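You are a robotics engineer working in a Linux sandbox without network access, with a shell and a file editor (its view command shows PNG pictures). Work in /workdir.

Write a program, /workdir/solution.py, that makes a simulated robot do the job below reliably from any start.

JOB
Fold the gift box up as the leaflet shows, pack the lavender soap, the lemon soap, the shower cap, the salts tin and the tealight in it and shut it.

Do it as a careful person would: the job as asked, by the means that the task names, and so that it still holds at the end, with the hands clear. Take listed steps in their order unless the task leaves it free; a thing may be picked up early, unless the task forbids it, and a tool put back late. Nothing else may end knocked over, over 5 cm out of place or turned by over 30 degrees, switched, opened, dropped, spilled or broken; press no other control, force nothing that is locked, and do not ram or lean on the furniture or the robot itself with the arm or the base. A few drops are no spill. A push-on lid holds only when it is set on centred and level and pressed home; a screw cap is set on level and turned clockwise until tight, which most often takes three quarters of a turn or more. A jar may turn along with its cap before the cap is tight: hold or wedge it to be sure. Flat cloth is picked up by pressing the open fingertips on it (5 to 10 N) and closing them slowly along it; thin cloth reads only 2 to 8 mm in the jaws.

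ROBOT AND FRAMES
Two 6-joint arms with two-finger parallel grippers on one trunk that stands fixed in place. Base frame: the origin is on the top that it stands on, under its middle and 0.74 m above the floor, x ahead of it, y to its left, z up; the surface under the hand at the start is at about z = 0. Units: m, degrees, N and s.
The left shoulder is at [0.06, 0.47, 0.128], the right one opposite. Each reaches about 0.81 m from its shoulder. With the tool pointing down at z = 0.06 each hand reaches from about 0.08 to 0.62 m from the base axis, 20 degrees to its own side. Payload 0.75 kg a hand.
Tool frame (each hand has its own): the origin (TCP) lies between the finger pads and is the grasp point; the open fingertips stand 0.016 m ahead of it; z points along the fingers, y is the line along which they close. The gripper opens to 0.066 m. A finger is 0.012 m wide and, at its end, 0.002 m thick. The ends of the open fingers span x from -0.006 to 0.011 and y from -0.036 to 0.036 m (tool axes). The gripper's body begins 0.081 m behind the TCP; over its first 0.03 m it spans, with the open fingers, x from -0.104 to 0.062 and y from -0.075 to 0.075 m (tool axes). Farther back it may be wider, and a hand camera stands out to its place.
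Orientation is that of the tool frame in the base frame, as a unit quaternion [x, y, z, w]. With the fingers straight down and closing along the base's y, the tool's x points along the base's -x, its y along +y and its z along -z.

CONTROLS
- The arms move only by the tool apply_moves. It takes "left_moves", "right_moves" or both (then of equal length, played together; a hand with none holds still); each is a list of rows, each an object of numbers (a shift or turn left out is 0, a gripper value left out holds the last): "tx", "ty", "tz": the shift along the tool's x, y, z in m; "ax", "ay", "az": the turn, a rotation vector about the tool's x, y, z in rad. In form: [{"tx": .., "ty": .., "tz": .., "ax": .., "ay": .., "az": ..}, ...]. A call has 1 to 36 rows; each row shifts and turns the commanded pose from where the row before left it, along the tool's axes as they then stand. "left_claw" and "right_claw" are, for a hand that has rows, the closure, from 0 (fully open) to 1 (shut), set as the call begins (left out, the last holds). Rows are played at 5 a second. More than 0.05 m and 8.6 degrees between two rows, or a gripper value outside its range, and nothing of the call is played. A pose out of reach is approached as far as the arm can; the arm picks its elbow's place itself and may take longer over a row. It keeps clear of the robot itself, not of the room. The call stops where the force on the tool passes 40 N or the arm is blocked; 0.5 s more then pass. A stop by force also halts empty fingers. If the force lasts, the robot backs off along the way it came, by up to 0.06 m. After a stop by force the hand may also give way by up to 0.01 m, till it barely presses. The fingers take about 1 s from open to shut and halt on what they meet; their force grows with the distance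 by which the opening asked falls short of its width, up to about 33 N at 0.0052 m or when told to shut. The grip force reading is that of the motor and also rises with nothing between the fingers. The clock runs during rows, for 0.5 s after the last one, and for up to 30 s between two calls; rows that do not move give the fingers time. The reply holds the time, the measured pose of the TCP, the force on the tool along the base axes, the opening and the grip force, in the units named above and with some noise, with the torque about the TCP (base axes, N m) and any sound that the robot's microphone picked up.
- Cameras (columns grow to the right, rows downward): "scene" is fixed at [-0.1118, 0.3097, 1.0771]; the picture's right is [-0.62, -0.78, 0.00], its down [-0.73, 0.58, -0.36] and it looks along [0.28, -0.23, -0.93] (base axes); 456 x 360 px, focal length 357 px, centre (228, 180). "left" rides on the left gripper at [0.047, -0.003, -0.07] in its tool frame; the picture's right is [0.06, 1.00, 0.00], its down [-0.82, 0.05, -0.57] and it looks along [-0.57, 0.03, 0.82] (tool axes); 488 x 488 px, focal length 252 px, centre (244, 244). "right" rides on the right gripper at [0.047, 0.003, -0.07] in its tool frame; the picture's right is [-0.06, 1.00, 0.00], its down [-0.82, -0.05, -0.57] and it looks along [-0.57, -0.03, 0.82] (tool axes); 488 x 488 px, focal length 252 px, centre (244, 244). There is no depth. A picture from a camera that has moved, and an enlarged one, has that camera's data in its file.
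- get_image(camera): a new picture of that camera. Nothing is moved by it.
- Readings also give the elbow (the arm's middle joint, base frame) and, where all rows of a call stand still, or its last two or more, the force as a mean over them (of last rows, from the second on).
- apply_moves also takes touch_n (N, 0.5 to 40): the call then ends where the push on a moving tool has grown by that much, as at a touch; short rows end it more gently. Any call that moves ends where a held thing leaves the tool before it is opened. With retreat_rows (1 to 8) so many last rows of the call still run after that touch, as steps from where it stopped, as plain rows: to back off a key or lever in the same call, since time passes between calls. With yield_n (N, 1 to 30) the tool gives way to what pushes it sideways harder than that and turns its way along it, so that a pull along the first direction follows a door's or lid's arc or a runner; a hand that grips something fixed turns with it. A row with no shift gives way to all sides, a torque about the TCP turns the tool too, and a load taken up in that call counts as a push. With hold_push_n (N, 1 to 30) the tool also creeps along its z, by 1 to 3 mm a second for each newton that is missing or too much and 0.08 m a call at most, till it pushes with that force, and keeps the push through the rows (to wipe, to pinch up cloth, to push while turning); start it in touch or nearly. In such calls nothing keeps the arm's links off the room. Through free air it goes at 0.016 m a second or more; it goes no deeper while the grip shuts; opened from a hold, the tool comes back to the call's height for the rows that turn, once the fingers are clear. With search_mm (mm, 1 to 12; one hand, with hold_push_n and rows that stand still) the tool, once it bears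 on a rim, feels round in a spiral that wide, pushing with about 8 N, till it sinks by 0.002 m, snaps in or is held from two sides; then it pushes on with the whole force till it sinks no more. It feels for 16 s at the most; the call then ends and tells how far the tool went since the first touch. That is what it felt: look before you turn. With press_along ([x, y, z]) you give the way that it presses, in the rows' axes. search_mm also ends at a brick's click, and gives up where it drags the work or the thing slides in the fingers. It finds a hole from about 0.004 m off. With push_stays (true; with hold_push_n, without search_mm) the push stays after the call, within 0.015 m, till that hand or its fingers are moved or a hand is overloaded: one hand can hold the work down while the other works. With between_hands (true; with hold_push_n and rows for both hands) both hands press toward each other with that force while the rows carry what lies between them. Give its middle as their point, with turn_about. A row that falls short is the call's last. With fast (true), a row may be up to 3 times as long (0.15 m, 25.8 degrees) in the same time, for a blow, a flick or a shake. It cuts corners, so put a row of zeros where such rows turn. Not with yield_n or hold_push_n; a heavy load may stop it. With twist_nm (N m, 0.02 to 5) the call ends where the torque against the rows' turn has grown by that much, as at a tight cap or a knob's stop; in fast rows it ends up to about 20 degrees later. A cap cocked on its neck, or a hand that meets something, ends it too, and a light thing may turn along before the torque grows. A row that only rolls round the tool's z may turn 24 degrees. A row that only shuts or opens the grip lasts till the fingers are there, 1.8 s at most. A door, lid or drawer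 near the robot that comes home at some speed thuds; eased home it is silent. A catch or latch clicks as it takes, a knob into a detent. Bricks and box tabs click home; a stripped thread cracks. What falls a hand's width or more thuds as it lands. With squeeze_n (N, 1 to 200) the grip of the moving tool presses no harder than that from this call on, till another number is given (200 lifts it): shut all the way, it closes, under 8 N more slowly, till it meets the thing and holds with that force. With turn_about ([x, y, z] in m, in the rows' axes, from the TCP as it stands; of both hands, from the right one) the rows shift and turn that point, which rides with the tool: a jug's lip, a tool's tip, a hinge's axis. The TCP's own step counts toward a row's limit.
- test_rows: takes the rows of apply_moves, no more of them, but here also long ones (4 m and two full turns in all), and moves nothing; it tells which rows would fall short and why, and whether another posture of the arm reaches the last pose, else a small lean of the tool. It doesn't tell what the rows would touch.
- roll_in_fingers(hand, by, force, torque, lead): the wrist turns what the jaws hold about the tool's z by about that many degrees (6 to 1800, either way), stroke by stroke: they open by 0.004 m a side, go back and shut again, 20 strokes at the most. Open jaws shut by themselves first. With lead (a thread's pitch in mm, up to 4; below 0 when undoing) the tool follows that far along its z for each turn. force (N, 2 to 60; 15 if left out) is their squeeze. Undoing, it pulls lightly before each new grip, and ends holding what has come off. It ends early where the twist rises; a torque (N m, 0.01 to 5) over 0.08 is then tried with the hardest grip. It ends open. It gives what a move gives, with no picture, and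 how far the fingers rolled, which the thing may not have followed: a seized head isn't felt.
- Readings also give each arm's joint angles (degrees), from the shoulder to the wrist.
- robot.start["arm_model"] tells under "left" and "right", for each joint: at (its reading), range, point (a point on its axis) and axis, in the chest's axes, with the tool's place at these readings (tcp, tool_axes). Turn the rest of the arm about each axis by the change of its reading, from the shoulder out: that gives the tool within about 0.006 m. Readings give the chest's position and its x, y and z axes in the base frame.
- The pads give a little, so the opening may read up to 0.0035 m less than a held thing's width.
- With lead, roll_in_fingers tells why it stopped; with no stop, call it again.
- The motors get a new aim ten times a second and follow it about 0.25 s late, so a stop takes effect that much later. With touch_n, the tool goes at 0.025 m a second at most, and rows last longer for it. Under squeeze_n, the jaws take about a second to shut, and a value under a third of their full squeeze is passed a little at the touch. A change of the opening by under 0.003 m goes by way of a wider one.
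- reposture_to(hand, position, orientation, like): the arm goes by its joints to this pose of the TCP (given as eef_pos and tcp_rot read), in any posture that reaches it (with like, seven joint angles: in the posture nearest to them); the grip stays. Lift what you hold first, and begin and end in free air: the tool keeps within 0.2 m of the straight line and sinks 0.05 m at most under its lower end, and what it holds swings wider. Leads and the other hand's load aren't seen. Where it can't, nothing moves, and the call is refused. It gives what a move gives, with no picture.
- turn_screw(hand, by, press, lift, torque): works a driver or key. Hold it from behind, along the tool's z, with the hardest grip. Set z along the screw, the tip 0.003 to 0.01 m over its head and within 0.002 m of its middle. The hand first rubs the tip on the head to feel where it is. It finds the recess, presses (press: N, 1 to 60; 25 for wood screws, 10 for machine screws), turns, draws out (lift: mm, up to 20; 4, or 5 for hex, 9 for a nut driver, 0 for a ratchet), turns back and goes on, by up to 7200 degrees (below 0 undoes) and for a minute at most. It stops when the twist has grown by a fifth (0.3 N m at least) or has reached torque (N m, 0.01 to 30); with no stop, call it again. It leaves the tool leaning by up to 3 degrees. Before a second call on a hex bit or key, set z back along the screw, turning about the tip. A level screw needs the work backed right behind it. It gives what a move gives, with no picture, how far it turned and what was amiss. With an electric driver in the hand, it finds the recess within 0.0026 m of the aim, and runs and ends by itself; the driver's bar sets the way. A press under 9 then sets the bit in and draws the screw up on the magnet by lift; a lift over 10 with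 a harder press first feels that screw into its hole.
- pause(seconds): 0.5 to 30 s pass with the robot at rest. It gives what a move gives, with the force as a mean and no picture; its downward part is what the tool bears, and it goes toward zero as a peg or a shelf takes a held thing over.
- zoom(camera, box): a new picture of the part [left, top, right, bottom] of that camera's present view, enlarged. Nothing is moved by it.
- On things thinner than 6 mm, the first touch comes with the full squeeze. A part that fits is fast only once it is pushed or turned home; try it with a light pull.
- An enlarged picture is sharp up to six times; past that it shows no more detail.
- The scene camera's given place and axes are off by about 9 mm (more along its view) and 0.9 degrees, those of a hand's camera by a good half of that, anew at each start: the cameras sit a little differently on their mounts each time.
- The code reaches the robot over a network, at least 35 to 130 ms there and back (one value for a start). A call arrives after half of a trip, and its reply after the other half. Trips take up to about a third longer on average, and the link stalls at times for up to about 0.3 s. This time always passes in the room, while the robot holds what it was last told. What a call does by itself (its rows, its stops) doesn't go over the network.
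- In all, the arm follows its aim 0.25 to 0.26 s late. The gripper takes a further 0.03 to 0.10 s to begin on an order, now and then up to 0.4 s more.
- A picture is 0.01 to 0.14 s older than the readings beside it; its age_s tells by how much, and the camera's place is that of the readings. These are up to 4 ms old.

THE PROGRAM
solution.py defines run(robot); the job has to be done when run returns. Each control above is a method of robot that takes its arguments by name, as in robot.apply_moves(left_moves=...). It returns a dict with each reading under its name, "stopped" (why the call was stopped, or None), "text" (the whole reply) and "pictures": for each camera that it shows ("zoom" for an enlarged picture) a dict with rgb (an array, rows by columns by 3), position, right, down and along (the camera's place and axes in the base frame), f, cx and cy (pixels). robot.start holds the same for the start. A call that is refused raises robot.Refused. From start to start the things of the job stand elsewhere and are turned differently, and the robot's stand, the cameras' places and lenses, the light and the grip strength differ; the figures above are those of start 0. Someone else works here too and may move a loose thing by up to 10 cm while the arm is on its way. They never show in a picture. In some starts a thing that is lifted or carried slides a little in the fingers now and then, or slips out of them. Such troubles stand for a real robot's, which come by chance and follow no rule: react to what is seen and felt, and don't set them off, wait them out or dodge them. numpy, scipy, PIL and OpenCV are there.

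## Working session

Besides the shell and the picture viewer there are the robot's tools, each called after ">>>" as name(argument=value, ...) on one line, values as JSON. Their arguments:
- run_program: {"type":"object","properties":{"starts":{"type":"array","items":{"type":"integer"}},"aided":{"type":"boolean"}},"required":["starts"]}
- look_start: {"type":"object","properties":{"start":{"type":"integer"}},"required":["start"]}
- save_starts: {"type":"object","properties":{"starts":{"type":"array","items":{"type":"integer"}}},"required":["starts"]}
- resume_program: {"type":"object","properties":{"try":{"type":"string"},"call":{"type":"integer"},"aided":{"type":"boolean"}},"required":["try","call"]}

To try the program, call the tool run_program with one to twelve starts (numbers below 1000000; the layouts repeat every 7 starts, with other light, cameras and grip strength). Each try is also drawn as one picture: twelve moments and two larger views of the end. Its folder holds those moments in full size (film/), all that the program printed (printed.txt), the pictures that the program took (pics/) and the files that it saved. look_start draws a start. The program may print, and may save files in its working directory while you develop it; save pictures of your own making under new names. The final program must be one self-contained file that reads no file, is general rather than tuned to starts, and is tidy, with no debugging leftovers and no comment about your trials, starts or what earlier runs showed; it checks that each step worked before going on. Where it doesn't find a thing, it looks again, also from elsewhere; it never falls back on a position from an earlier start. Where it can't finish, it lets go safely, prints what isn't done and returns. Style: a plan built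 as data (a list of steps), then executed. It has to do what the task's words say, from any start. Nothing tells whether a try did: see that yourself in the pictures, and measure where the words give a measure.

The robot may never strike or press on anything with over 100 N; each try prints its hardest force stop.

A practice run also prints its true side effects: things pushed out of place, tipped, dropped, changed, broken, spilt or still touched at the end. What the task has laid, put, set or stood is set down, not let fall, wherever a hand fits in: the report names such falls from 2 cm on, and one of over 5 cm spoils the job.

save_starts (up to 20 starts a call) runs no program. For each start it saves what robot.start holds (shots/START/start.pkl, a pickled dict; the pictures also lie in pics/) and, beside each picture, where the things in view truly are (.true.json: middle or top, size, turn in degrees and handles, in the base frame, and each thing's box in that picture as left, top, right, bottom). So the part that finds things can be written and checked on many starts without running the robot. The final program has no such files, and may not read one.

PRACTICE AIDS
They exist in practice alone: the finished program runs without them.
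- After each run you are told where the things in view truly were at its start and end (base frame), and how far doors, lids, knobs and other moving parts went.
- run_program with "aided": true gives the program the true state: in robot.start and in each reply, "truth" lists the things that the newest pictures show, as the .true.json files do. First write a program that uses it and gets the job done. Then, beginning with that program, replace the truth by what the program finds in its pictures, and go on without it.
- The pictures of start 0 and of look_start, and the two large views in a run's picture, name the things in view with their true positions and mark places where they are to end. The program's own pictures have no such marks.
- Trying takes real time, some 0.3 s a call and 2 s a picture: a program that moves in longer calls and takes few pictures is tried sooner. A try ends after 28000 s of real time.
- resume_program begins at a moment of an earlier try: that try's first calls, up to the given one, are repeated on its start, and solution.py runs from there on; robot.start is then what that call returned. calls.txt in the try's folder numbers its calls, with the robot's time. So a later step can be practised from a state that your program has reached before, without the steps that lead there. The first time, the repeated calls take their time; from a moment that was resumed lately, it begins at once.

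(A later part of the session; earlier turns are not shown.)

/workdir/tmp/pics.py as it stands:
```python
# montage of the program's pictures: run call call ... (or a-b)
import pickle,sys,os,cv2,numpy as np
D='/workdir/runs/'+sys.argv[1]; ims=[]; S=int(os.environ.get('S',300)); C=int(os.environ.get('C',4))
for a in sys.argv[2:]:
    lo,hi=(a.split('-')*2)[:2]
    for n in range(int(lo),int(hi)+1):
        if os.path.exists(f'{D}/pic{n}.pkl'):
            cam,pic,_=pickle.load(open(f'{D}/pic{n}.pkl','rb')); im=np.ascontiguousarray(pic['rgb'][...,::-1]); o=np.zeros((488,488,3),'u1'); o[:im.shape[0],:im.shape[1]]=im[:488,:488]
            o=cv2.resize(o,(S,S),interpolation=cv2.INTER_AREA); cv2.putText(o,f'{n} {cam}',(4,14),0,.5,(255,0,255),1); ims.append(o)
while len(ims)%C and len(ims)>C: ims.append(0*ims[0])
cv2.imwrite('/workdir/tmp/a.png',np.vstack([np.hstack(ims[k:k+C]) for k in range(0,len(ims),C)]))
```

View /workdir/tmp/a.png

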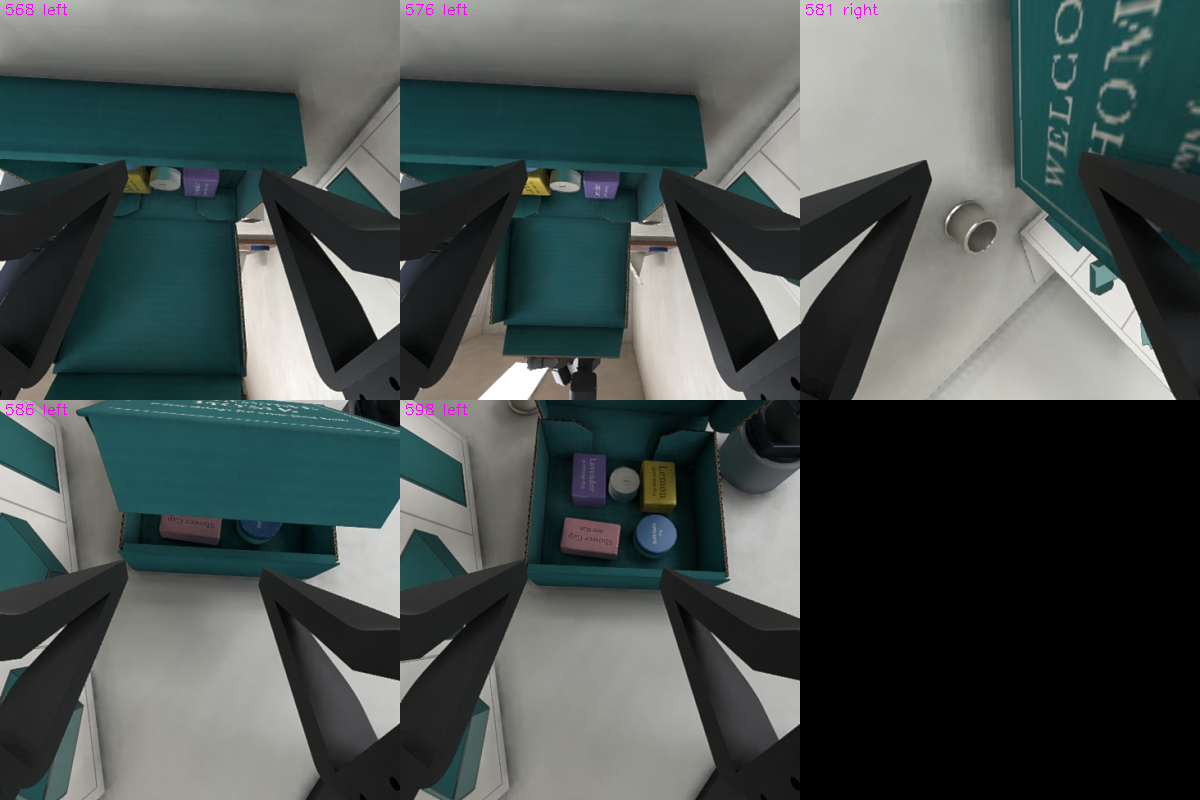

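```bash
cd /workdir; n=$(grep -n "PART lid raise" runs/086_start20/log.txt | head -1 | cut -d: -f1); tail -n +$n runs/086_start20/log.txt | head -42| cut -c1-170; tail -n 25 runs/086_start20/log.txt | cut -c1-150 | head -14; S=400 C=3 python3 tmp/pics.py 086_start20 520-540
```

```text
PART lid raise_lid 508 t1153 real1241 left box 254 -24 3 e(1 0 0.7)
  509 r t1155 at 37 -25 28 err -0.4 1.2 0 F -1 0 5 w0.0    
  510 r t1156 at 37 -26 28 err -0.5 1 -0.2 F 1 3 11 w0.0    
  511 l t1159 at 36 298 72 err 0.7 -0.1 0.2 F 0 0 0 w0.1    
  511 r t1159 at 37 -27 28 err -0.9 0 -0.6 F 1 1 15 w0.0    
  512 l t1163 at 35 65 186 err -0.5 0.9 0.3 F -2 3 -2 w0.1    
  513 r t1165 at 35 -107 72 err 0 2.1 -0.4 F 3 3 0 w0.0    
  514 r t1167 at 35 -108 71 err 0.2 0.7 -1.1 F 1 1 -1 w65.9    
 * 515 right x1 0.88 box 254 -26 2 e(1 -1 1.3) back=91~2(90.5) lid=13~3(13.5) 2s
  516 r t1171 at 35 -106 71 err -0.4 0.3 -0.8 F -1 1 -1 w0.1    
  517 r t1173 at 36 -97 36 err 0.7 1.1 -1.5 F -2 -1 -1 w0.1    
  518 l t1176 at 35 -6 117 err 0.3 0.3 3.6 F 2 -2 3 w0.1    
  520 l t1185 at 34 243 166 err -1.2 -0.6 -0.6 F 3 -2 0 w0.1    
  521 r t1186 at 33 -107 72 err -1.3 1.9 0 F 0 0 -2 w0.1    
  522 r t1188 at 34 -108 72 err -0.6 1.3 -0.5 F 1 1 0 w65.7    
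 * 523 right x1 0.87 box 255 -26 2 e(2 -1 1.0) lid=28~4(29.6) 2s
  524 r t1192 at 34 -109 72 err -1.2 0.5 -0.6 F -2 0 -1 w0.0    
PEEK lid
  525 r t1197 at 33 -451 259 err 1.8 -5 -3 F -1 0 -1 w0.0    
  526 l t1201 at 45 150 269 err -1.4 -0.7 2.9 F 1 -2 0 w66.0    
 * 527 left x1 0.98 box 254 -27 2 e(1 -2 1.0) 2s
RESULT lid 30.9~1.4 29.6 back=45(45.9) OK
 * 528 scene x1 0.96 box 255 -26 2 e(2 -1 0.9) 0s
  529 l t1208 at 2 185 149 err -1.3 -12 43.5 F 0 2 3 w66.0 stopped in row 23 (left hand): the force on the tool passed its limit at 41 N (the readings are from after the 
!!! raise the back wall and shut the lid: stopped in row 23 (left hand): the force on the tool passed its limit at 41 N (the readings are from after the stop); the comman
 * 530 scene x1 0.88 box 255 -26 2 e(2 -1 1.0) back=45~3(-0.0) lid=31~3(84.7) 0s
  531 l t1212 at 36 199 105 err -1.5 0.5 0.3 F -2 1 0 w66.0    
  532 r t1218 at 32 -108 64 err -2.9 2.8 -4.5 F -1 0 1 w0.0    
 * 533 left x1 0.95 box 254 -25 2 e(1 0 1.1) back=2~1() lid=25~2(26.5) front ear+=83~3(89.6) wing+=85~2(90.2) 2s
PART lid tuck_lid 533 t1218 real1322 left box 254 -25 2 e(1 0 1.1)
  534 r t1222 at 34 -100 31 err -0.7 0.6 -2.4 F 0 -2 -1 w0.0    
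  535 l t1224 at 45 235 26 err 7.1 166.3 -32.2 F 1 -3 3 w64.7 stopped in row 5 (left hand): the force on the tool passed its limit at 52 N (the readings are from after th
!!! raise the back wall and shut the lid: stopped in row 5 (left hand): the force on the tool passed its limit at 52 N (the readings are from after the stop); the command
  536 l t1226 at 44 237 95 err -1.7 1.3 -1 F 0 -1 -1 w63.2    
  537 r t1228 at 32 -97 104 err -4.3 2.4 1.8 F -1 0 -2 w0.0    
PEEK lid
  538 r t1234 at 31 -447 263 err -0.5 -0.4 0.4 F 1 -1 1 w0.0    
  539 l t1238 at -2 270 185 err -2.2 2.4 -1.6 F 0 0 -3 w66.2    
 * 540 left x1 0.92 box 256 -23 3 e(-1 0 0.9) lid=9~2(8.2) flap=65~3(59.7) 3s
RESULT lid 9.3~2.3 8.2 back=-1(1.2) back=-1(1.2) NOT DONE
 * 541 scene x1 0.96 box 256 -25 4 e(-1 -2 2.0) flap=65~3(59.7) 0s
  542 l t1244 at 96 201 72 err -1.2 -0.2 -0.1 F -2 3 -1 w25.9    
  549 r t1261 at -41 -30 21 err -2.9 -0.4 -0.3 F 0 2 16 w0.0    
  551 l t1267 at 92 179 74 err -5.5 -4.4 -1.6 F 1 -6 -1 w2.1    
  552 l t1269 at 95 183 75 err -2.7 -0.2 -0.7 F 0 1 0 w26.2    
  553 l t1271 at 95 170 135 err -2.1 -1.2 -0.4 F 1 -1 0 w26.2    
 * 554 left x1 0.94 box 256 -23 4 e(1 -2 0.7) top=74~3(81.0) back=7~1() front ear+=82~3(89.6) 1s
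PEEK back
  555 r t1274 at -38 -29 57 err -0.8 1.2 0.6 F 2 3 0 w0.0    
  556 l t1278 at 80 489 260 err 2 0.1 -2.2 F 3 0 2 w26.2    
  557 r t1285 at -87 119 135 err -3.4 0.5 4.3 F -1 -8 -2 w65.8    
 * 558 right x1 0.95 box 256 -21 4 e(1 0 0.9) 2s
RESULT back 6.7~1.5 7.3 lid=9(8.3) NOT DONE
 * 559 scene x1 0.98 box 257 -22 4 e(2 -1 0.9) 0s
!!! raise the back wall and shut the lid: there is no room for the fingers
 * 560 scene x1 0.99 box 257 -22 4 e(2 -1 1.0) 0s
```

View /workdir/tmp/a.png

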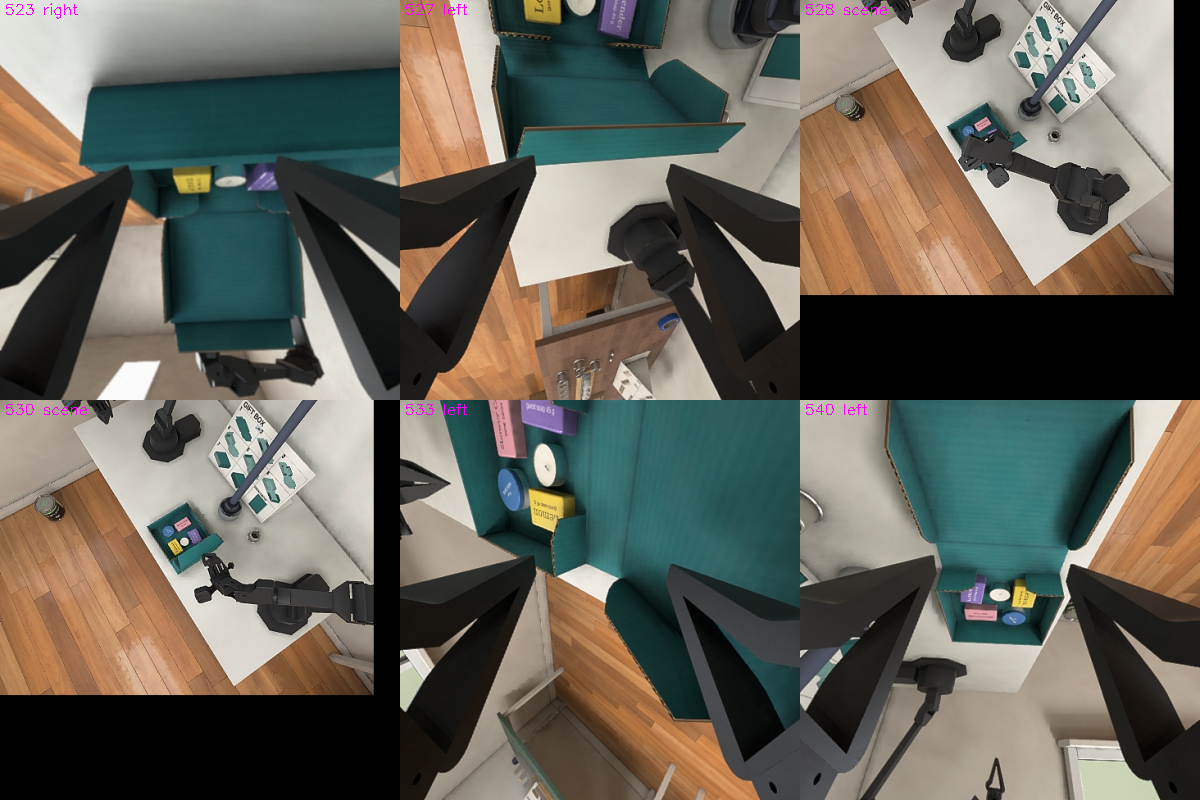

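```bash
cd /workdir; wc -l src/*.py; cat src/plan.py src/cell.py
```

```text
   106 src/arm.py
   238 src/belief.py
    74 src/body.py
    89 src/card.py
   228 src/cell.py
    99 src/dev.py
   157 src/find.py
    43 src/ground.py
    31 src/item.py
   307 src/jobs.py
   159 src/kin.py
   181 src/motion.py
   273 src/ops.py
   119 src/plan.py
   323 src/stage.py
   153 src/view.py
  2580 total


# ---------------------------------------------------------------- the plan
class Fold:
    """Work on a crease: how far it is bent and for how many seconds, and where folds (or their sums) must come to rest."""

    def __init__(self, name, job, action, top, dwell, rest):
        self.name, self.job, self.action, self.top, self.dwell, self.rest = name, job, action, top, dwell, rest
        self.hinges = ",".join(rest).split(",")

    def done(self, cell):
        return cell.doubt(self.name) < SURE and all(
            low < sum(cell.angles[name] for name in names.split(",")) < high for names, (low, high) in self.rest.items())

    def check(self, cell, upset):
        """Measure the outcome; a bad one, or one after a mishap, is measured afresh."""
        if upset or not self.done(cell):
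            cell.expect(**{name: (cell.angles[name], 6 if name == "top" else 12) for name in self.hinges})
        cell.measure(self.name)


class Load:
    """An item that has to be packed."""

    def __init__(self, name):
        self.name, self.job, self.action = name, Packing, pack

    def inside(self, cell):
        return cell.items[self.name].pose is not None and cell.holds(cell.items[self.name])

    def done(self, cell):
        """It lies at its place, which leaves room for the lid's wings; after three tries any place inside will do."""
        item = cell.items[self.name]
        return self.inside(cell) and (item.packings > 2 or any(
            close_to(item.pose, cell.box @ item.slot @ flat(0, 0, half), 0.014, 360 if item.round else 15) for half in (0, 180)))

    def check(self, cell, upset):
        if all(map(cell.holds, cell.placed())):
            cell.take_stock()


def any_order(cell, parts):
    return {part: part.job(cell, part) for part in parts if not part.done(cell)}


def strays_first(cell, parts):
    """What lies amiss in the box goes first, and the last part waits for all the others."""
    left = [part for part in parts if not part.done(cell)]
    return any_order(cell, [part for part in left if part.inside(cell)] or [part for part in left if part is not parts[-1]] or left)


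def in_turn(cell, parts):
    """Only the part that follows the last one done."""
    left = list(itertools.takewhile(lambda part: not part.done(cell), parts[::-1]))[::-1]
    return {part: Series(*[later.job(cell, later) for later in left]) for part in left[:1]}


def each(names, job, action, top, dwell, rest):
    return [Fold(name, job, action, top, dwell, {name: rest}) for name in names]


Step = collections.namedtuple("Step", "title order parts")
PLAN = [
    Step("fold both sides up", any_order, each(["side+", "side-"], flap_job, fold_flap, 150, 11, (86.5, 101))),
    Step("turn the four ears in", any_order,
         each(["front ear+", "front ear-"], ear_job, tuck_ear, 152, 3, (70, 98))
         + each(["back ear+", "back ear-"], ear_job, tuck_ear, 165, 6, (70, 96))),
    Step("stand the front wall up and roll it over", in_turn, [
        Fold("front", stand_job, stand_front, None, 4, {"front": (35, 110), "top,inner": (44, 220)}),
        Fold("front", roll_job, roll_front, None, 0, {"front": (82, 100), "top,inner": (160, 200)})]),
    Step("fold the lid's wings and flap up", any_order,
         each(["wing+", "wing-"], flap_job, fold_flap, 159, 7, (86, 110)) + each(["flap"], flap_job, fold_flap, 115, 4, (55, 85))),
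    Step("pack the five items", strays_first, [Load(row[0]) for row in ITEMS]),
    Step("raise the back wall and shut the lid", in_turn, [
        Fold("back", back_job, crease_back, 60, 3, {"back": (12, 100), "lid": (-20, 100)}),
        Fold("lid", raise_job, raise_lid, 60, 4, {"back": (RAISED, 100), "lid": (22, 100)}),
        Fold("lid", tuck_job, tuck_lid, 112, 8, {"back": (80, 100), "back,lid": (176, 200)})]),
]
RETRIES = 8


def finished(cell, step):
    return all(part.done(cell) for part in (step.parts[-1:] if step.order is in_turn else step.parts))


def perform(cell, step):
    """Do the parts of a step, till each is seen to be done."""
    for _ in range(len(step.parts) + RETRIES):
        part, upset = None, False
        try:
            cell.review()
            part, hands = stage(cell, step)
            part.action(hands, part)
        except Trouble as trouble:
            print("%s: %s" % (step.title, trouble))
            upset = True
            cell.back_off()
        if part:
            with contextlib.suppress(Trouble):
                part.check(cell, upset)
        cell.caution, cell.setbacks = (0.0, 0) if part and part.done(cell) else (cell.caution, cell.setbacks + 1)
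        if finished(cell, step):
            return
    raise Trouble("it did not work in %d more tries" % RETRIES)


def run(robot):
    cell, left = Cell(robot), list(PLAN)
    try:
        cell.survey()
        while left:
            perform(cell, left[0])
            left.pop(0)
        print("The box is folded, packed and shut.")
    except (Trouble, robot.Refused) as trouble:
        print("Stopped (%s). Not done: %s." % (trouble, "; ".join(step.title for step in left)))
    with contextlib.suppress(Trouble, robot.Refused):
        cell.back_off()
        cell.rest()


# ---------------------------------------------------------------- the robot with its eyes
# Places of the left hand, the heading of its camera, and its lean, from which the table is looked over.
OUTLOOKS = [((0.32, 0.29, 0.315), 180, -14), ((0.22, 0.24, 0.32), -90, 0),
            ((0.15, 0.22, 0.32), 0, 0), ((0.29, 0.13, 0.315), 90, -10)]
MAST = np.r_[with_radii(MAST_FOOT + np.arange(0.04, 0.9, 0.02)[:, None] * MAST_LEAN, 0.024), [(0, 0, 0.03, 0.055)]]
FEET = np.array([(*xy, 0, radius) for xy, radius in PLINTHS])


class Cell(Motion):
    """Keeps track of the box, its folds and the items."""

    def __init__(self, robot):
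        super().__init__(robot)
        self.belief, self.free = Belief(robot.start), None
        self.items = {row[0]: Item(*row) for row in ITEMS}

    def shoot(self, camera):
        view = self.belief.view(camera, self.robot.get_image(camera=camera)["pictures"][camera])
        view.screens = np.concatenate([MAST] + [arm.balls for hand, arm in self.arms.items() if hand != camera])
        view.width = self.arms[camera].width if camera in SIGN else 0
        return view

    def screened(self, view):
        """A view as it is now believed to have been taken, without what the robot hides in it."""
        self.belief.aim(view, self.belief.x)
        view.hide(view.screens)
        if view.camera in SIGN:
            view.hide_fingers(self.belief.tool(view, self.belief.x), view.width)
        return view

    def adopt(self, belief):
        box = flat(*belief.x[BOX])
        for item in self.placed():
            if self.holds(item):
                item.pose = box @ np.linalg.inv(self.box) @ item.pose
        self.belief, self.box, self.angles = belief, box, dict(zip(HINGES, belief.x[FOLDS]))
        for hand, arm in self.arms.items():
            arm.offset = belief.x[OFFSET[hand]] + belief.x[SWAY[hand]]

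    def look_round(self, swing=0):
        """Views of the table from both hands and from above."""
        views = []
        for k, (place, heading, lean) in enumerate(OUTLOOKS):
            for hand, s in SIGN.items():
                way = turn(2, -s * (heading - swing)) @ X
                with contextlib.suppress(Trouble):
                    self.travel(hand, aim(vec(*place) * (1, -s, 1), leaning(way, lean), np.cross(Z, way), NONE), OPEN)
                views.append(self.shoot(hand))
            if k % 2 == 0:
                views.append(self.shoot("scene"))
        with contextlib.suppress(Trouble):
            self.rest()
        return [self.shoot("scene")] + views

    def survey(self):
        """Find the blank, and by it the errors of cameras and joints; then the table, the items and all else."""
        unknown = np.min([np.linalg.norm(GRID - SHOULDER[hand][:2], axis=-1) for hand in SIGN], 0) > 0.22
        for arm in self.arms.values():
            unknown &= np.linalg.norm(GRID - arm.pose[:2, 3], axis=-1) > 0.08
        self.ground, views = Ground(unknown, np.where(unknown, 0.24, -1.0)), []
        for swing in (0, 20):
            views += self.look_round(swing)
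            if self.find_blank(views):
                break
        else:
            raise Trouble("the blank is not to be found")
        views, middle = [self.screened(view) for view in views], self.box[:2, 3]
        table = map_table(views, middle)
        known = stamp(with_radii(apply(self.box, card_points(self.angles)), 0), 0.02) | stamp(FEET, 0)
        self.free = table & ~stamp(FEET, 0)
        for item in self.items.values():
            if item.hue is None:
                self.free &= depth(map_things(views, table, known, middle) < 0.055) > 0.02
            if self.find(item, views, self.free):
                known |= stamp(item.balls, 0.025)
        self.ground = Ground(table, map_things(views, table, known, middle))

    def find_blank(self, views):
        for hand in SIGN:
            self.belief.sight_fingers([view for view in views if view.camera == hand], self.arms[hand].width)
        guesses = []
        for heading in (0, 90, 180, 270):
            belief = copy.deepcopy(self.belief)
            belief.x[BOX] = seek_box(views[:1], {}, vec(0.2, 0, heading), vec(0.35, 0.45, 45), self.chance)
            guesses.append(belief.after(views[:1], self.chance))
        outcome = max(guesses, key=lambda guess: guess.score).belief.after(views[1:], self.chance, True)
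        if outcome.good:
            self.adopt(outcome.belief)
        return outcome.good

    def expect(self, **folds):
        """Tell what some folds have become: a likely angle and a spread for each."""
        for name, (angle, spread) in folds.items():
            self.belief.set(FOLD[name], angle, spread)
        self.adopt(self.belief)

    def doubt(self, *names):
        return max(self.belief.doubt[FOLD[name]] for name in names)

    def vantages(self, point, presses):
        """Hands and poses from which a point, given in the box frame, can be looked at."""
        part = Part([Option([pose(point) @ T @ pose(-0.15 * Z)]) for T, _ in presses], [OPEN], 0)
        free = point_gap(part.balls[:, 1], card_points(self.angles)) > 0.02
        return [(hand, self.box @ T) for hand in SIGN for T in part.keys[free & (part.costs(self, hand, self.box[None])[0] < 2), 1]]

    def visit(self, places):
        """Bring a hand to the first of some places that it gets to, with the other one out of the way; returns that hand."""
        for hand, place in places[:3]:
            with contextlib.suppress(Trouble):
                self.bring({OTHER[hand]: (fk(OTHER[hand], REST), None), hand: (place, OPEN)})
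                return hand
        raise Trouble("there is no place to look from")

    def peek(self, name):
        """Look at a fold from the most telling of some handy places."""
        places = self.vantages(apply(frames(self.angles)[name], COVER[name].mean(0)), PRESSES)
        views = {hand: self.belief.view(hand, self.robot.start["pictures"][hand]) for hand in SIGN}

        def promise(place):
            views[place[0]].q = ik(*place) - self.arms[place[0]].offset
            return -self.belief.promise(views[place[0]], FOLD[name])
        self.look(self.visit(sorted([places[k] for k in self.chance.permutation(len(places))[:14]], key=promise)))

    def measure(self, *names):
        """Look from one place after the other till these folds are known well."""
        for _ in range(3):
            if self.doubt(*names) > SURE:
                self.peek(max(names, key=self.doubt))

    def slid(self, box):
        """Tell that the box is being slid to this pose."""
        step = np.r_[(box - self.box)[:2, 3], yaw_of(np.linalg.inv(self.box) @ box)]
        self.belief.x[BOX] += 0.85 * step
        self.belief.blur(BOX, 0.2 * np.abs(step) + (0.004, 0.004, 2))
        self.adopt(self.belief)

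    def look(self, camera, seek=False):
        """Bring what is believed of the box up to date; where the view does not bear it out, seek the box anew."""
        self.belief.blur(BOX, (0.002, 0.002, 0.7))
        views = [self.screened(self.shoot(camera))]
        best = self.belief.after(views, self.chance, seek)
        if not best.good and camera in SIGN:
            views.insert(0, self.screened(self.shoot("scene")))
            best = self.belief.after(views, self.chance, seek)
        for spread, least in (((0.04, 0.04, 10), 0.7), ((0.12, 0.12, 25), 0.5)):
            if best.found < least * best.due:
                self.belief.blur(BOX, spread)
                anew = self.belief.after(views, self.chance, True)
                best = anew if anew.score > best.score + 25 else best
        self.adopt(best.belief)
        if best.found < 0.4 * best.due - 4:
            raise Moved("the box is not where it was")
        return self.screened(views[-1])

    def confirm(self, hand, box):
        """Before a hand goes down: make sure that the box still lies where the move was planned for."""
        self.look(hand)
        if not close_to(box, self.box, 0.02, 6):
            raise Moved("the box has moved")

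    def find(self, item, views, allowed):
        """Seek an item on the allowed cells; tell whether it was found."""
        others = self.item_balls(item)
        found, quality = seek_item(views, item, allowed & ~stamp(others, 0), self.chance)
        if quality > item.sure:
            item.pose = found
        return quality > item.sure

    def sees(self, item, view, spread):
        """Whether a view shows an item about where it is believed to be; if so its pose is put right."""
        found, quality = fit_item([view], item, item.pose, spread, self.chance)
        if quality > item.sure:
            item.pose = found
        return quality > item.sure

    def search(self, item):
        """Look for an item that is not where it was: near by from where the hands are, then all over the table."""
        if item.pose is not None:
            views = [self.screened(self.shoot(camera)) for camera in ("scene", *SIGN)]
            if self.find(item, views, self.free & stamp(item.balls, 0.1)):
                return
        for swing in (0, 20):
            if self.find(item, [self.screened(view) for view in self.look_round(swing)], self.free):
                return
        item.pose = None
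        raise Trouble("the %s is not to be found" % item.name)

    def spot(self, hand, item):
        """Make sure of an item's place with the camera of a hand that is over it."""
        view = self.screened(self.shoot(hand))
        self.belief.blur(BOX, (0.002, 0.002, 0.7))
        self.adopt(self.belief.after([view], self.chance).belief)
        if not self.sees(item, self.screened(view), (0.018, 0.018, 20, 0)):
            self.search(item)
        return view

    def take_stock(self):
        """Make sure that each item is truly to be seen where it is believed to lie."""
        view = None
        for item in self.placed():
            if view is None or not self.sees(item, view, (0.012, 0.012, 15, 0)):
                places = self.vantages(apply(np.linalg.inv(self.box), item.pose[:3, 3]), PRESSES[:4])
                places.sort(key=lambda place: np.abs(ik(*place) - self.arms[place[0]].q).max())
                view = self.spot(self.visit(places), item)

    def grasp_seen(self, hand, item, grasp):
        """How an item sits in the fingers now."""
        view = self.look(hand)
        item.pose = self.arms[hand].pose @ np.linalg.inv(grasp)
        self.sees(item, view, (0.012, 0, 0, 0.005))
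        return np.linalg.inv(item.pose) @ self.arms[hand].pose

    def review(self):
        """Check from above that the box and the loose items lie where they are believed to."""
        self.belief.loosen(FOLDS, np.where(np.abs(self.belief.x[FOLDS]) > 4, 3, 1))
        try:
            view = self.look("scene")
        except Moved:
            self.rest()
            view = self.look("scene")
        for item in self.items.values():
            if item.pose is None:
                self.search(item)
            elif not self.holds(item) and in_sight(view, item, apply(self.box, card_points(self.angles))):
                if fit_item([view], item, item.pose, (0.015, 0.015, 20, 0), self.chance)[1] < 0.5 * item.sure:
                    self.search(item)
```

```bash
cd /workdir; cat src/ops.py
```

```text
# ---------------------------------------------------------------- folding
class Team:
    """One hand works on the card while the other pins it; poses and forces are given in the box frame."""

    def __init__(self, cell, hand, work, hold):
        self.cell, self.hand, self.holder, self.work, self.hold = cell, hand, OTHER[hand], work, hold

    def engage(self, width):
        cell, box = self.cell, self.cell.box
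        cell.bring({self.hand: (box @ raised(self.work.keys[0], 0.035), width),
                    self.holder: (box @ raised(self.hold.keys[0], 0.035), 0)})
        cell.confirm(self.hand, box)

    def pin(self):
        self.cell.press({self.holder: self.cell.box @ self.hold.keys[0]})

    def lead(self, path, push=NONE, brace=None, claw=None, **limits):
        cell, R = self.cell, self.cell.box[:3, :3]
        paths, pushes = {self.hand: [cell.box @ T for T in path]}, {self.hand: R @ push}
        if brace is not None:
            paths[self.holder], pushes[self.holder] = [cell.arms[self.holder].aim], R @ brace - (14 + 1.5 * np.linalg.norm(brace)) * Z
        cell.play(paths, pushes, None if claw is None else {self.hand: claw}, **limits)
        if brace is not None:
            cell.arms[self.holder].bear(-0.003)

    def guide(self, path, push=NONE, work=None):
        """Lead the helping hand, and with it the working one if that has a path too."""
        paths = {hand: [self.cell.box @ T for T in way] for hand, way in ((self.holder, path), (self.hand, work)) if way}
        self.cell.play(paths, {self.holder: self.cell.box[:3, :3] @ push})

    def place(self):
        return np.linalg.inv(self.cell.box) @ self.cell.arms[self.hand].pose

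    def insist(self, goal, push=NONE):
        """Hold a pose against the card's resistance: what the soft arm falls short is added to its aim."""
        more = NONE
        for _ in range(2):
            short = (goal - self.place())[:3, 3]
            if np.linalg.norm(short) > 0.0025:
                more = unit(more + short) * min(np.linalg.norm(more + short), 0.012)
                self.lead([pose(more) @ goal] * 2, push)

    @contextlib.contextmanager
    def pinching(self, force):
        self.cell.jaws(self.hand, 0, squeeze_n=force)
        try:
            yield
        finally:
            self.cell.jaws(self.hand, NARROW)

    def look(self, **expected):
        self.cell.expect(**expected)
        self.cell.look(self.hand)

    def look_on(self, **expected):
        """Look with the helping hand, whose fingers open for that."""
        self.cell.expect(**expected)
        self.cell.jaws(self.holder, OPEN, 4)
        self.cell.look(self.holder)
        self.cell.jaws(self.holder, 0, 4)


def steps(step, *stops):
    """Values on the way through some stops, without the first, at most a step apart."""
    return [value for a, b in zip(stops, stops[1:])
            for value in np.linspace(a, b, int(np.abs(np.subtract(b, a)).sum() / step) + 2)[1:]]


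def meet_edge(team, lever, force, tilt):
    """Set the outer fingertip on the table, and let it glide up to a flap's cut edge."""
    arm, rim = team.cell.arms[team.hand], functools.partial(lever.rim, 0, tilt=tilt)
    team.lead([rim(0.007, height) for height in (0.014, 0.008, 0.004, 0.0015, 0)], -3 * Z)
    arm.bear(-0.003)
    away = (team.place()[:3, 3] - rim()[:3, 3]) @ lever.out
    weight = 2 + 3 * np.clip(digging(team.hand, arm.q, -team.cell.box[:3, :3] @ lever.out), 0, 0.7)
    team.lead([rim(share * away) for share in (1, 1, 0.75, 0.5, 0.25, 0)], -7 * lever.out - (weight + 1.5) * Z, 4 * lever.out)
    team.lead([rim()], -force * lever.out - weight * Z)


def nudge(team, lever, force, tilt):
    """Lift a flat flap a little by friction on its cut edge; its crease then keeps it just off the table."""
    arm, rim = team.cell.arms[team.hand], functools.partial(lever.rim, 0, tilt=tilt)
    meet_edge(team, lever, force, tilt)
    low = arm.pose[2, 3]
    for height in (0.003, 0.004, 0.005, 0.0065):
        team.lead([rim(0, height)], -force * lever.out)
        if arm.pose[2, 3] - low > 0.002:
            break
    team.lead([rim(0, height)], -0.4 * force * lever.out)
    team.lead([rim(more, height) for more in (0.004, 0.011)])


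def scuff(team, lever, hinges, top=40):
    """Open a flat flap so far that it stays open by enough for a fingertip to fit under it."""
    cell = team.cell
    for force, tilt in ((7, 5), (8, 7.5), (6, 6)):
        nudge(team, lever, force, tilt)
        meet_edge(team, lever, 10, tilt)
        team.lead([lever.rim(a, tilt=12) for a in top * vec(0.12, 0.3, 0.5, 0.75, 1, 1, 1, 1, 1)], -9 * lever.out)
        felt = cell.arms[team.hand].force @ cell.box[:3, :3] @ lever.out > 2.5 or close_to(team.place(), lever.rim(top, tilt=12), 0.006, 90)
        team.look(**{name: (felt * top / len(hinges), 20) for name in hinges})
        lifted = sum(cell.angles[name] for name in hinges) > 22
        team.lead([lever.rim(top, 0.012, tilt=12), lever.rim(25, 0.014)], brace=NONE)
        if lifted:
            return
    raise Trouble("the flap does not come up")


def bite(team, lever):
    """Get the outer fingertip under a flap that stands a little open."""
    team.lead([lever.rim(0, more, height) for more, height in ((0.011, 0.008), (0.007, 0.002), (0.002, 0.001), (-0.004, 0.001))],
              -3 * lever.out, NONE, OPEN)


def fold_flap(team, fold):
    """Fold a flap over far enough that it springs back to where it is wanted."""
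    cell, lever, name = team.cell, team.work.lever, fold.name
    top = fold.top + 6 * (45 < cell.angles[name] < fold.rest[name][0])
    team.pin()
    if cell.angles[name] < 45:
        if cell.angles[name] < 6:
            scuff(team, lever, [name])
        bite(team, lever)
        team.lead([lever.face(a, OPEN) for a in (13, 26, 39, 52, 65)], -3 * lever.out)
    else:
        team.lead([lever.face(a, OPEN) for a in (30, 42, 54, 65)], -2 * lever.out, NONE)
    if np.linalg.norm(cell.arms[team.hand].force) > 15 and not close_to(team.place(), lever.face(65, OPEN), 0.007, 90):
        team.lead([lever.face(a, OPEN) for a in (50, 35, 20)] + [lever.rim(25, 0.014)])
        raise Trouble("something holds the flap down")
    team.lead([lever.face(65, width) for width in np.linspace(OPEN, NARROW, 4)[1:]], -2 * lever.out, claw=NARROW)
    team.lead([lever.face(a) for a in np.linspace(65, top, 9)[1:]], -2 * lever.out)
    team.insist(lever.face(top), -2 * lever.out)
    cell.wait(fold.dwell)
    back = min(fold.rest[name][0] - 3, 80)
    team.lead([lever.face(a) for a in np.linspace(top, back, 6)[1:]] + [raised(lever.face(back - 10), 0.035)])
    team.look(**{name: (np.mean(fold.rest[name]), 15)}, **{ear: (-20, 15) for ear in HINGES if PANELS[ear][0] == name})


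def tuck_ear(team, fold):
    """Take an ear by its upper edge and turn it in far enough that it springs back to square."""
    cell, roll, name = team.cell, team.work.roll, fold.name
    start, side = cell.angles[name], cell.angles["side" + name[-1]]
    grip, taken, top = ear_pose(name, start, roll, side), max(start, EAR_START), fold.top if start < 90 else 70
    team.pin()
    team.lead(blend(team.place(), raised(grip, 0.035)) + [raised(grip, height) for height in (0.024, 0.012, 0)]
              + [ear_pose(name, a, roll, side) for a in steps(10, start, taken)])
    with team.pinching(200):
        if cell.arms[team.hand].width < 0.001:
            raise Trouble("the ear is not in the fingers")
        team.lead([ear_pose(name, a, roll) for a in steps(8, taken, top)])
        cell.wait(fold.dwell)
        team.lead([ear_pose(name, a, roll) for a in steps(8, top, 88)])
    team.lead([raised(ear_pose(name, 88, roll), height) for height in (0.02, 0.04)])
    team.look(**{name: (87, 12)})


def stand_front(team, fold):
    """Stand the front wall up, with the fingerpad for a ramp, and break the first crease of the wall top."""
    cell, edge, wall = team.cell, team.work.lever, team.work.wall
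    team.pin()
    if cell.angles["front"] < 25:
        scuff(team, edge, ["inner", "top"], 36)
        team.lead(wall.through(OPEN, (124, 10, 15), (120, 3, 25), (113, 1.5, 25), (106, 1.5, 25)), -1.5 * wall.out)
        team.lead(wall.through(OPEN, (103, 15, 25), (97, 28, 25), (88, 42, 25), (74, 55, 25)), -2 * wall.out)
    else:
        team.lead(wall.through(OPEN, (125, 90, 25), (118, 65, 25), (100, 48, 25), (86, 48, 25), (74, 55, 25)))
    team.lead(wall.through(OPEN, (55, 64, 24), (36, 72, 21), (18, 77, 18), (1, 78, 15)), -wall.out)
    path, push = wall.through(OPEN, (-7, 77, 15), (-14, 74, 15), (-20, 68, 15), (-23, 60, 15), (-24, 53, 15)), -3 * wall.out - 2 * Z
    team.lead(path, push, 3 * wall.out)
    team.insist(path[-1], push)
    cell.wait(fold.dwell)
    team.lead(wall.through(OPEN, (-20, 68, 15), (0, 80, 15), (30, 85, 15), (60, 105, 15), (95, 108, 20)), brace=NONE)
    team.look(front=(50, 15), top=(48, 6), inner=(8, 8))


def roll_front(team, fold):
    """With one finger outside the front wall, lead the inner wall over with the other, and pinch its tabs home."""
    cell, wall = team.cell, team.work.wall
    team.pin()
    team.lead(wall.through(0.056, (115, 75, 32), (112, 50, 32), (100, 40, 32)))
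    team.lead(wall.through(0.056, (85, 39, 32), (70, 38, 32), (56, 37, 32), (43, 35, 32)), brace=NONE)
    team.lead(wall.through(0.056, (32, 34, 32), (21, 33, 32), (11, 33, 32), (2, 33, 32)))
    team.lead(wall.through(0.046, (2, 37, 28), (2, 40, 25)), claw=0.046)
    team.lead(wall.through(0.04, (2, 41, 20), (2, 41, 12), (2, 41, 5)), claw=0.04)
    team.lead(wall.through(0.035, (2, 34, 0)), claw=0.035)
    team.lead(wall.through(0.03, (2, 26, 0), (2, 18, 0), (2, 8, 0)), claw=0.03)
    team.lead(wall.through(0.018, (2, 8, 0)), claw=0.018)
    clicks = cell.clicks
    team.lead(wall.through(0, *[(-2, 8, 0)] * 4), claw=0, squeeze_n=200)
    for _ in range(6):
        if cell.clicks >= clicks + 2:
            break
        team.lead(wall.through(0, *[(-2, 8, tilt) for tilt in (4, 8, 4, 0, -4, -8, -4, 0) * 2]))
    team.lead(wall.through(0, *[(-2, 9, 0)] * 3), claw=NARROW)
    team.lead(wall.through(0, (-2, 30, 0), (-2, 55, 0), (-2, 80, 0)))
    if cell.clicks > clicks:
        team.look(front=(89, 3), top=(81, 3), inner=(99, 3))
    else:
        team.look(front=(60, 18), top=(48, 6), inner=(70, 25))


def crease_back(team, fold):
    """Lift the lid by a wing, so that it is the back wall's crease that bends, and let it down again."""
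    cell, way = team.cell, team.work.way
    start = cell.angles["back"], cell.angles["lid"]
    team.pin()
    team.lead([raised(wing_pose(way, *start), height) for height in (0.035, 0.024, 0.012, 0)])
    with team.pinching(20):
        team.lead([wing_pose(way, *pair) for pair in steps(6.5, start, (fold.top, 0))], brace=NONE)
        cell.wait(fold.dwell)
        team.lead([wing_pose(way, back, 0) for back in steps(7, fold.top, 25)])
    team.lead([pose(vec(0, -0.2, 1) * height) @ wing_pose(way, 25, 0) for height in (0.02, 0.04, 0.06)])
    team.look(back=(20, 10), lid=(start[1] / 2, 3 + abs(start[1])))


def raise_lid(team, fold):
    """Swing back wall and lid over to set their creases; the other hand holds the box down, then keeps it from sliding."""
    cell, way, guard = team.cell, team.work.way, team.hold.way
    start, lid = (cell.angles["back"], cell.angles["lid"]), np.clip(cell.angles["lid"], 0, 15)

    def swing(*pairs):
        return [lid_pose(way, *pair) for pair in steps(7, *pairs)]
    approach = (0.048, 0.02), (0.044, 0), (0.04, -0.018), (0.02, -0.018), (0.004, -0.016), (0, -0.008), (0, 0)
    team.pin()
    team.lead([pose((0, *shift)) @ lid_pose(way, *start) for shift in approach], brace=NONE)
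    team.lead(swing(start, (90, lid), (90, 15)))
    team.guide([pose((0, -0.025, 0.055)) @ team.hold.keys[0], raised(stop_pose(guard, 0.012), 0.035)])
    team.look_on(back=(85, 10), lid=(20, 10))
    if cell.angles["back"] < 65:
        raise Trouble("the back wall has not come up")
    team.guide([raised(stop_pose(guard, 0.012), 0.018), stop_pose(guard, 0.012), stop_pose(guard)])
    team.lead(swing((90, 15), (90, fold.top)))
    cell.wait(fold.dwell)
    team.lead(swing((90, fold.top), (36, 22)) + [pose((0, 0.02, 0.01)) @ lid_pose(way, 36, 22)])
    team.guide([stop_pose(guard, 0.012), raised(stop_pose(guard, 0.012), 0.035)])
    team.look_on(back=(46, 10), lid=(33, 10))


def steer_flap(team, start, top):
    """One hand brings the lid down and backs the box, while the other bends the flap in past the front wall."""
    cell, way, guard = team.cell, team.work.way, team.hold.way
    team.guide([raised(stop_pose(guard, 0.012), 0.018), stop_pose(guard, 0.012), stop_pose(guard)])
    team.lead([pose(shift * Y) @ hook_pose(way, *start) for shift in (0.03, 0.015, 0)]
              + [hook_pose(way, *pair) for pair in steps(9, start, (90, 65))])
    team.guide([stop_pose(guard, 0.035), raised(stop_pose(guard, 0.045), 0.045), raised(stop_pose(guard, 0.04), 0.1)])
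    team.look_on(back=(89, 3), lid=(65, 6))
    lid, flap = cell.angles["lid"], cell.angles["flap"]

    def following(*pairs):
        team.guide([flap_pose(guard, *pair) for pair in pairs], 2 * Y, [hook_pose(way, 90, a + 65 - lid) for a, _ in pairs])
    team.guide([flap_pose(guard, lid, flap, off) for off in (0.02, 0.01, 0.004, 0)])
    following(*steps(8, (lid, flap), (lid + 2, top)))
    following(*steps(3, (lid + 2, top), (80, top)))
    team.guide([pose((0, -0.012, 0.01)) @ flap_pose(guard, 80, top)])


def tuck_lid(team, fold):
    """Get the flap in behind the front wall, unless it is there already, and press the lid home."""
    cell, way, guard = team.cell, team.work.way, team.hold.way
    home = press_pose(guard, on_lid(guard, 90, 90, 0.15))
    if cell.angles["lid"] < 78:
        steer_flap(team, (cell.angles["back"], cell.angles["lid"]), fold.top)
    else:
        team.lead([pose(shift * Y) @ hook_pose(way, 90, 80) for shift in (0.03, 0.015, 0)])
    team.guide([pose((0, -0.035, 0.05)) @ home, raised(home, 0.05)])
    team.guide([raised(home, height) for height in (0.035, 0.025, 0.015, 0.007, 0)], -(4 + 4 * min(cell.setbacks, 2)) * Z,
               [hook_pose(way, 90, a) for a in (80, 82, 84, 86, 87)])
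    team.lead([pose(vec(0, 0.6, 1) * height) @ hook_pose(way, 90, 87) for height in (0.01, 0.03, 0.06)])
    cell.wait(fold.dwell)
    team.guide([pose(vec(0, -0.8, 1) * height) @ home for height in (0.004, 0.02, 0.05, 0.09)])
    team.look_on(back=(88, 10), lid=(88, 10), flap=(87, 3))
```

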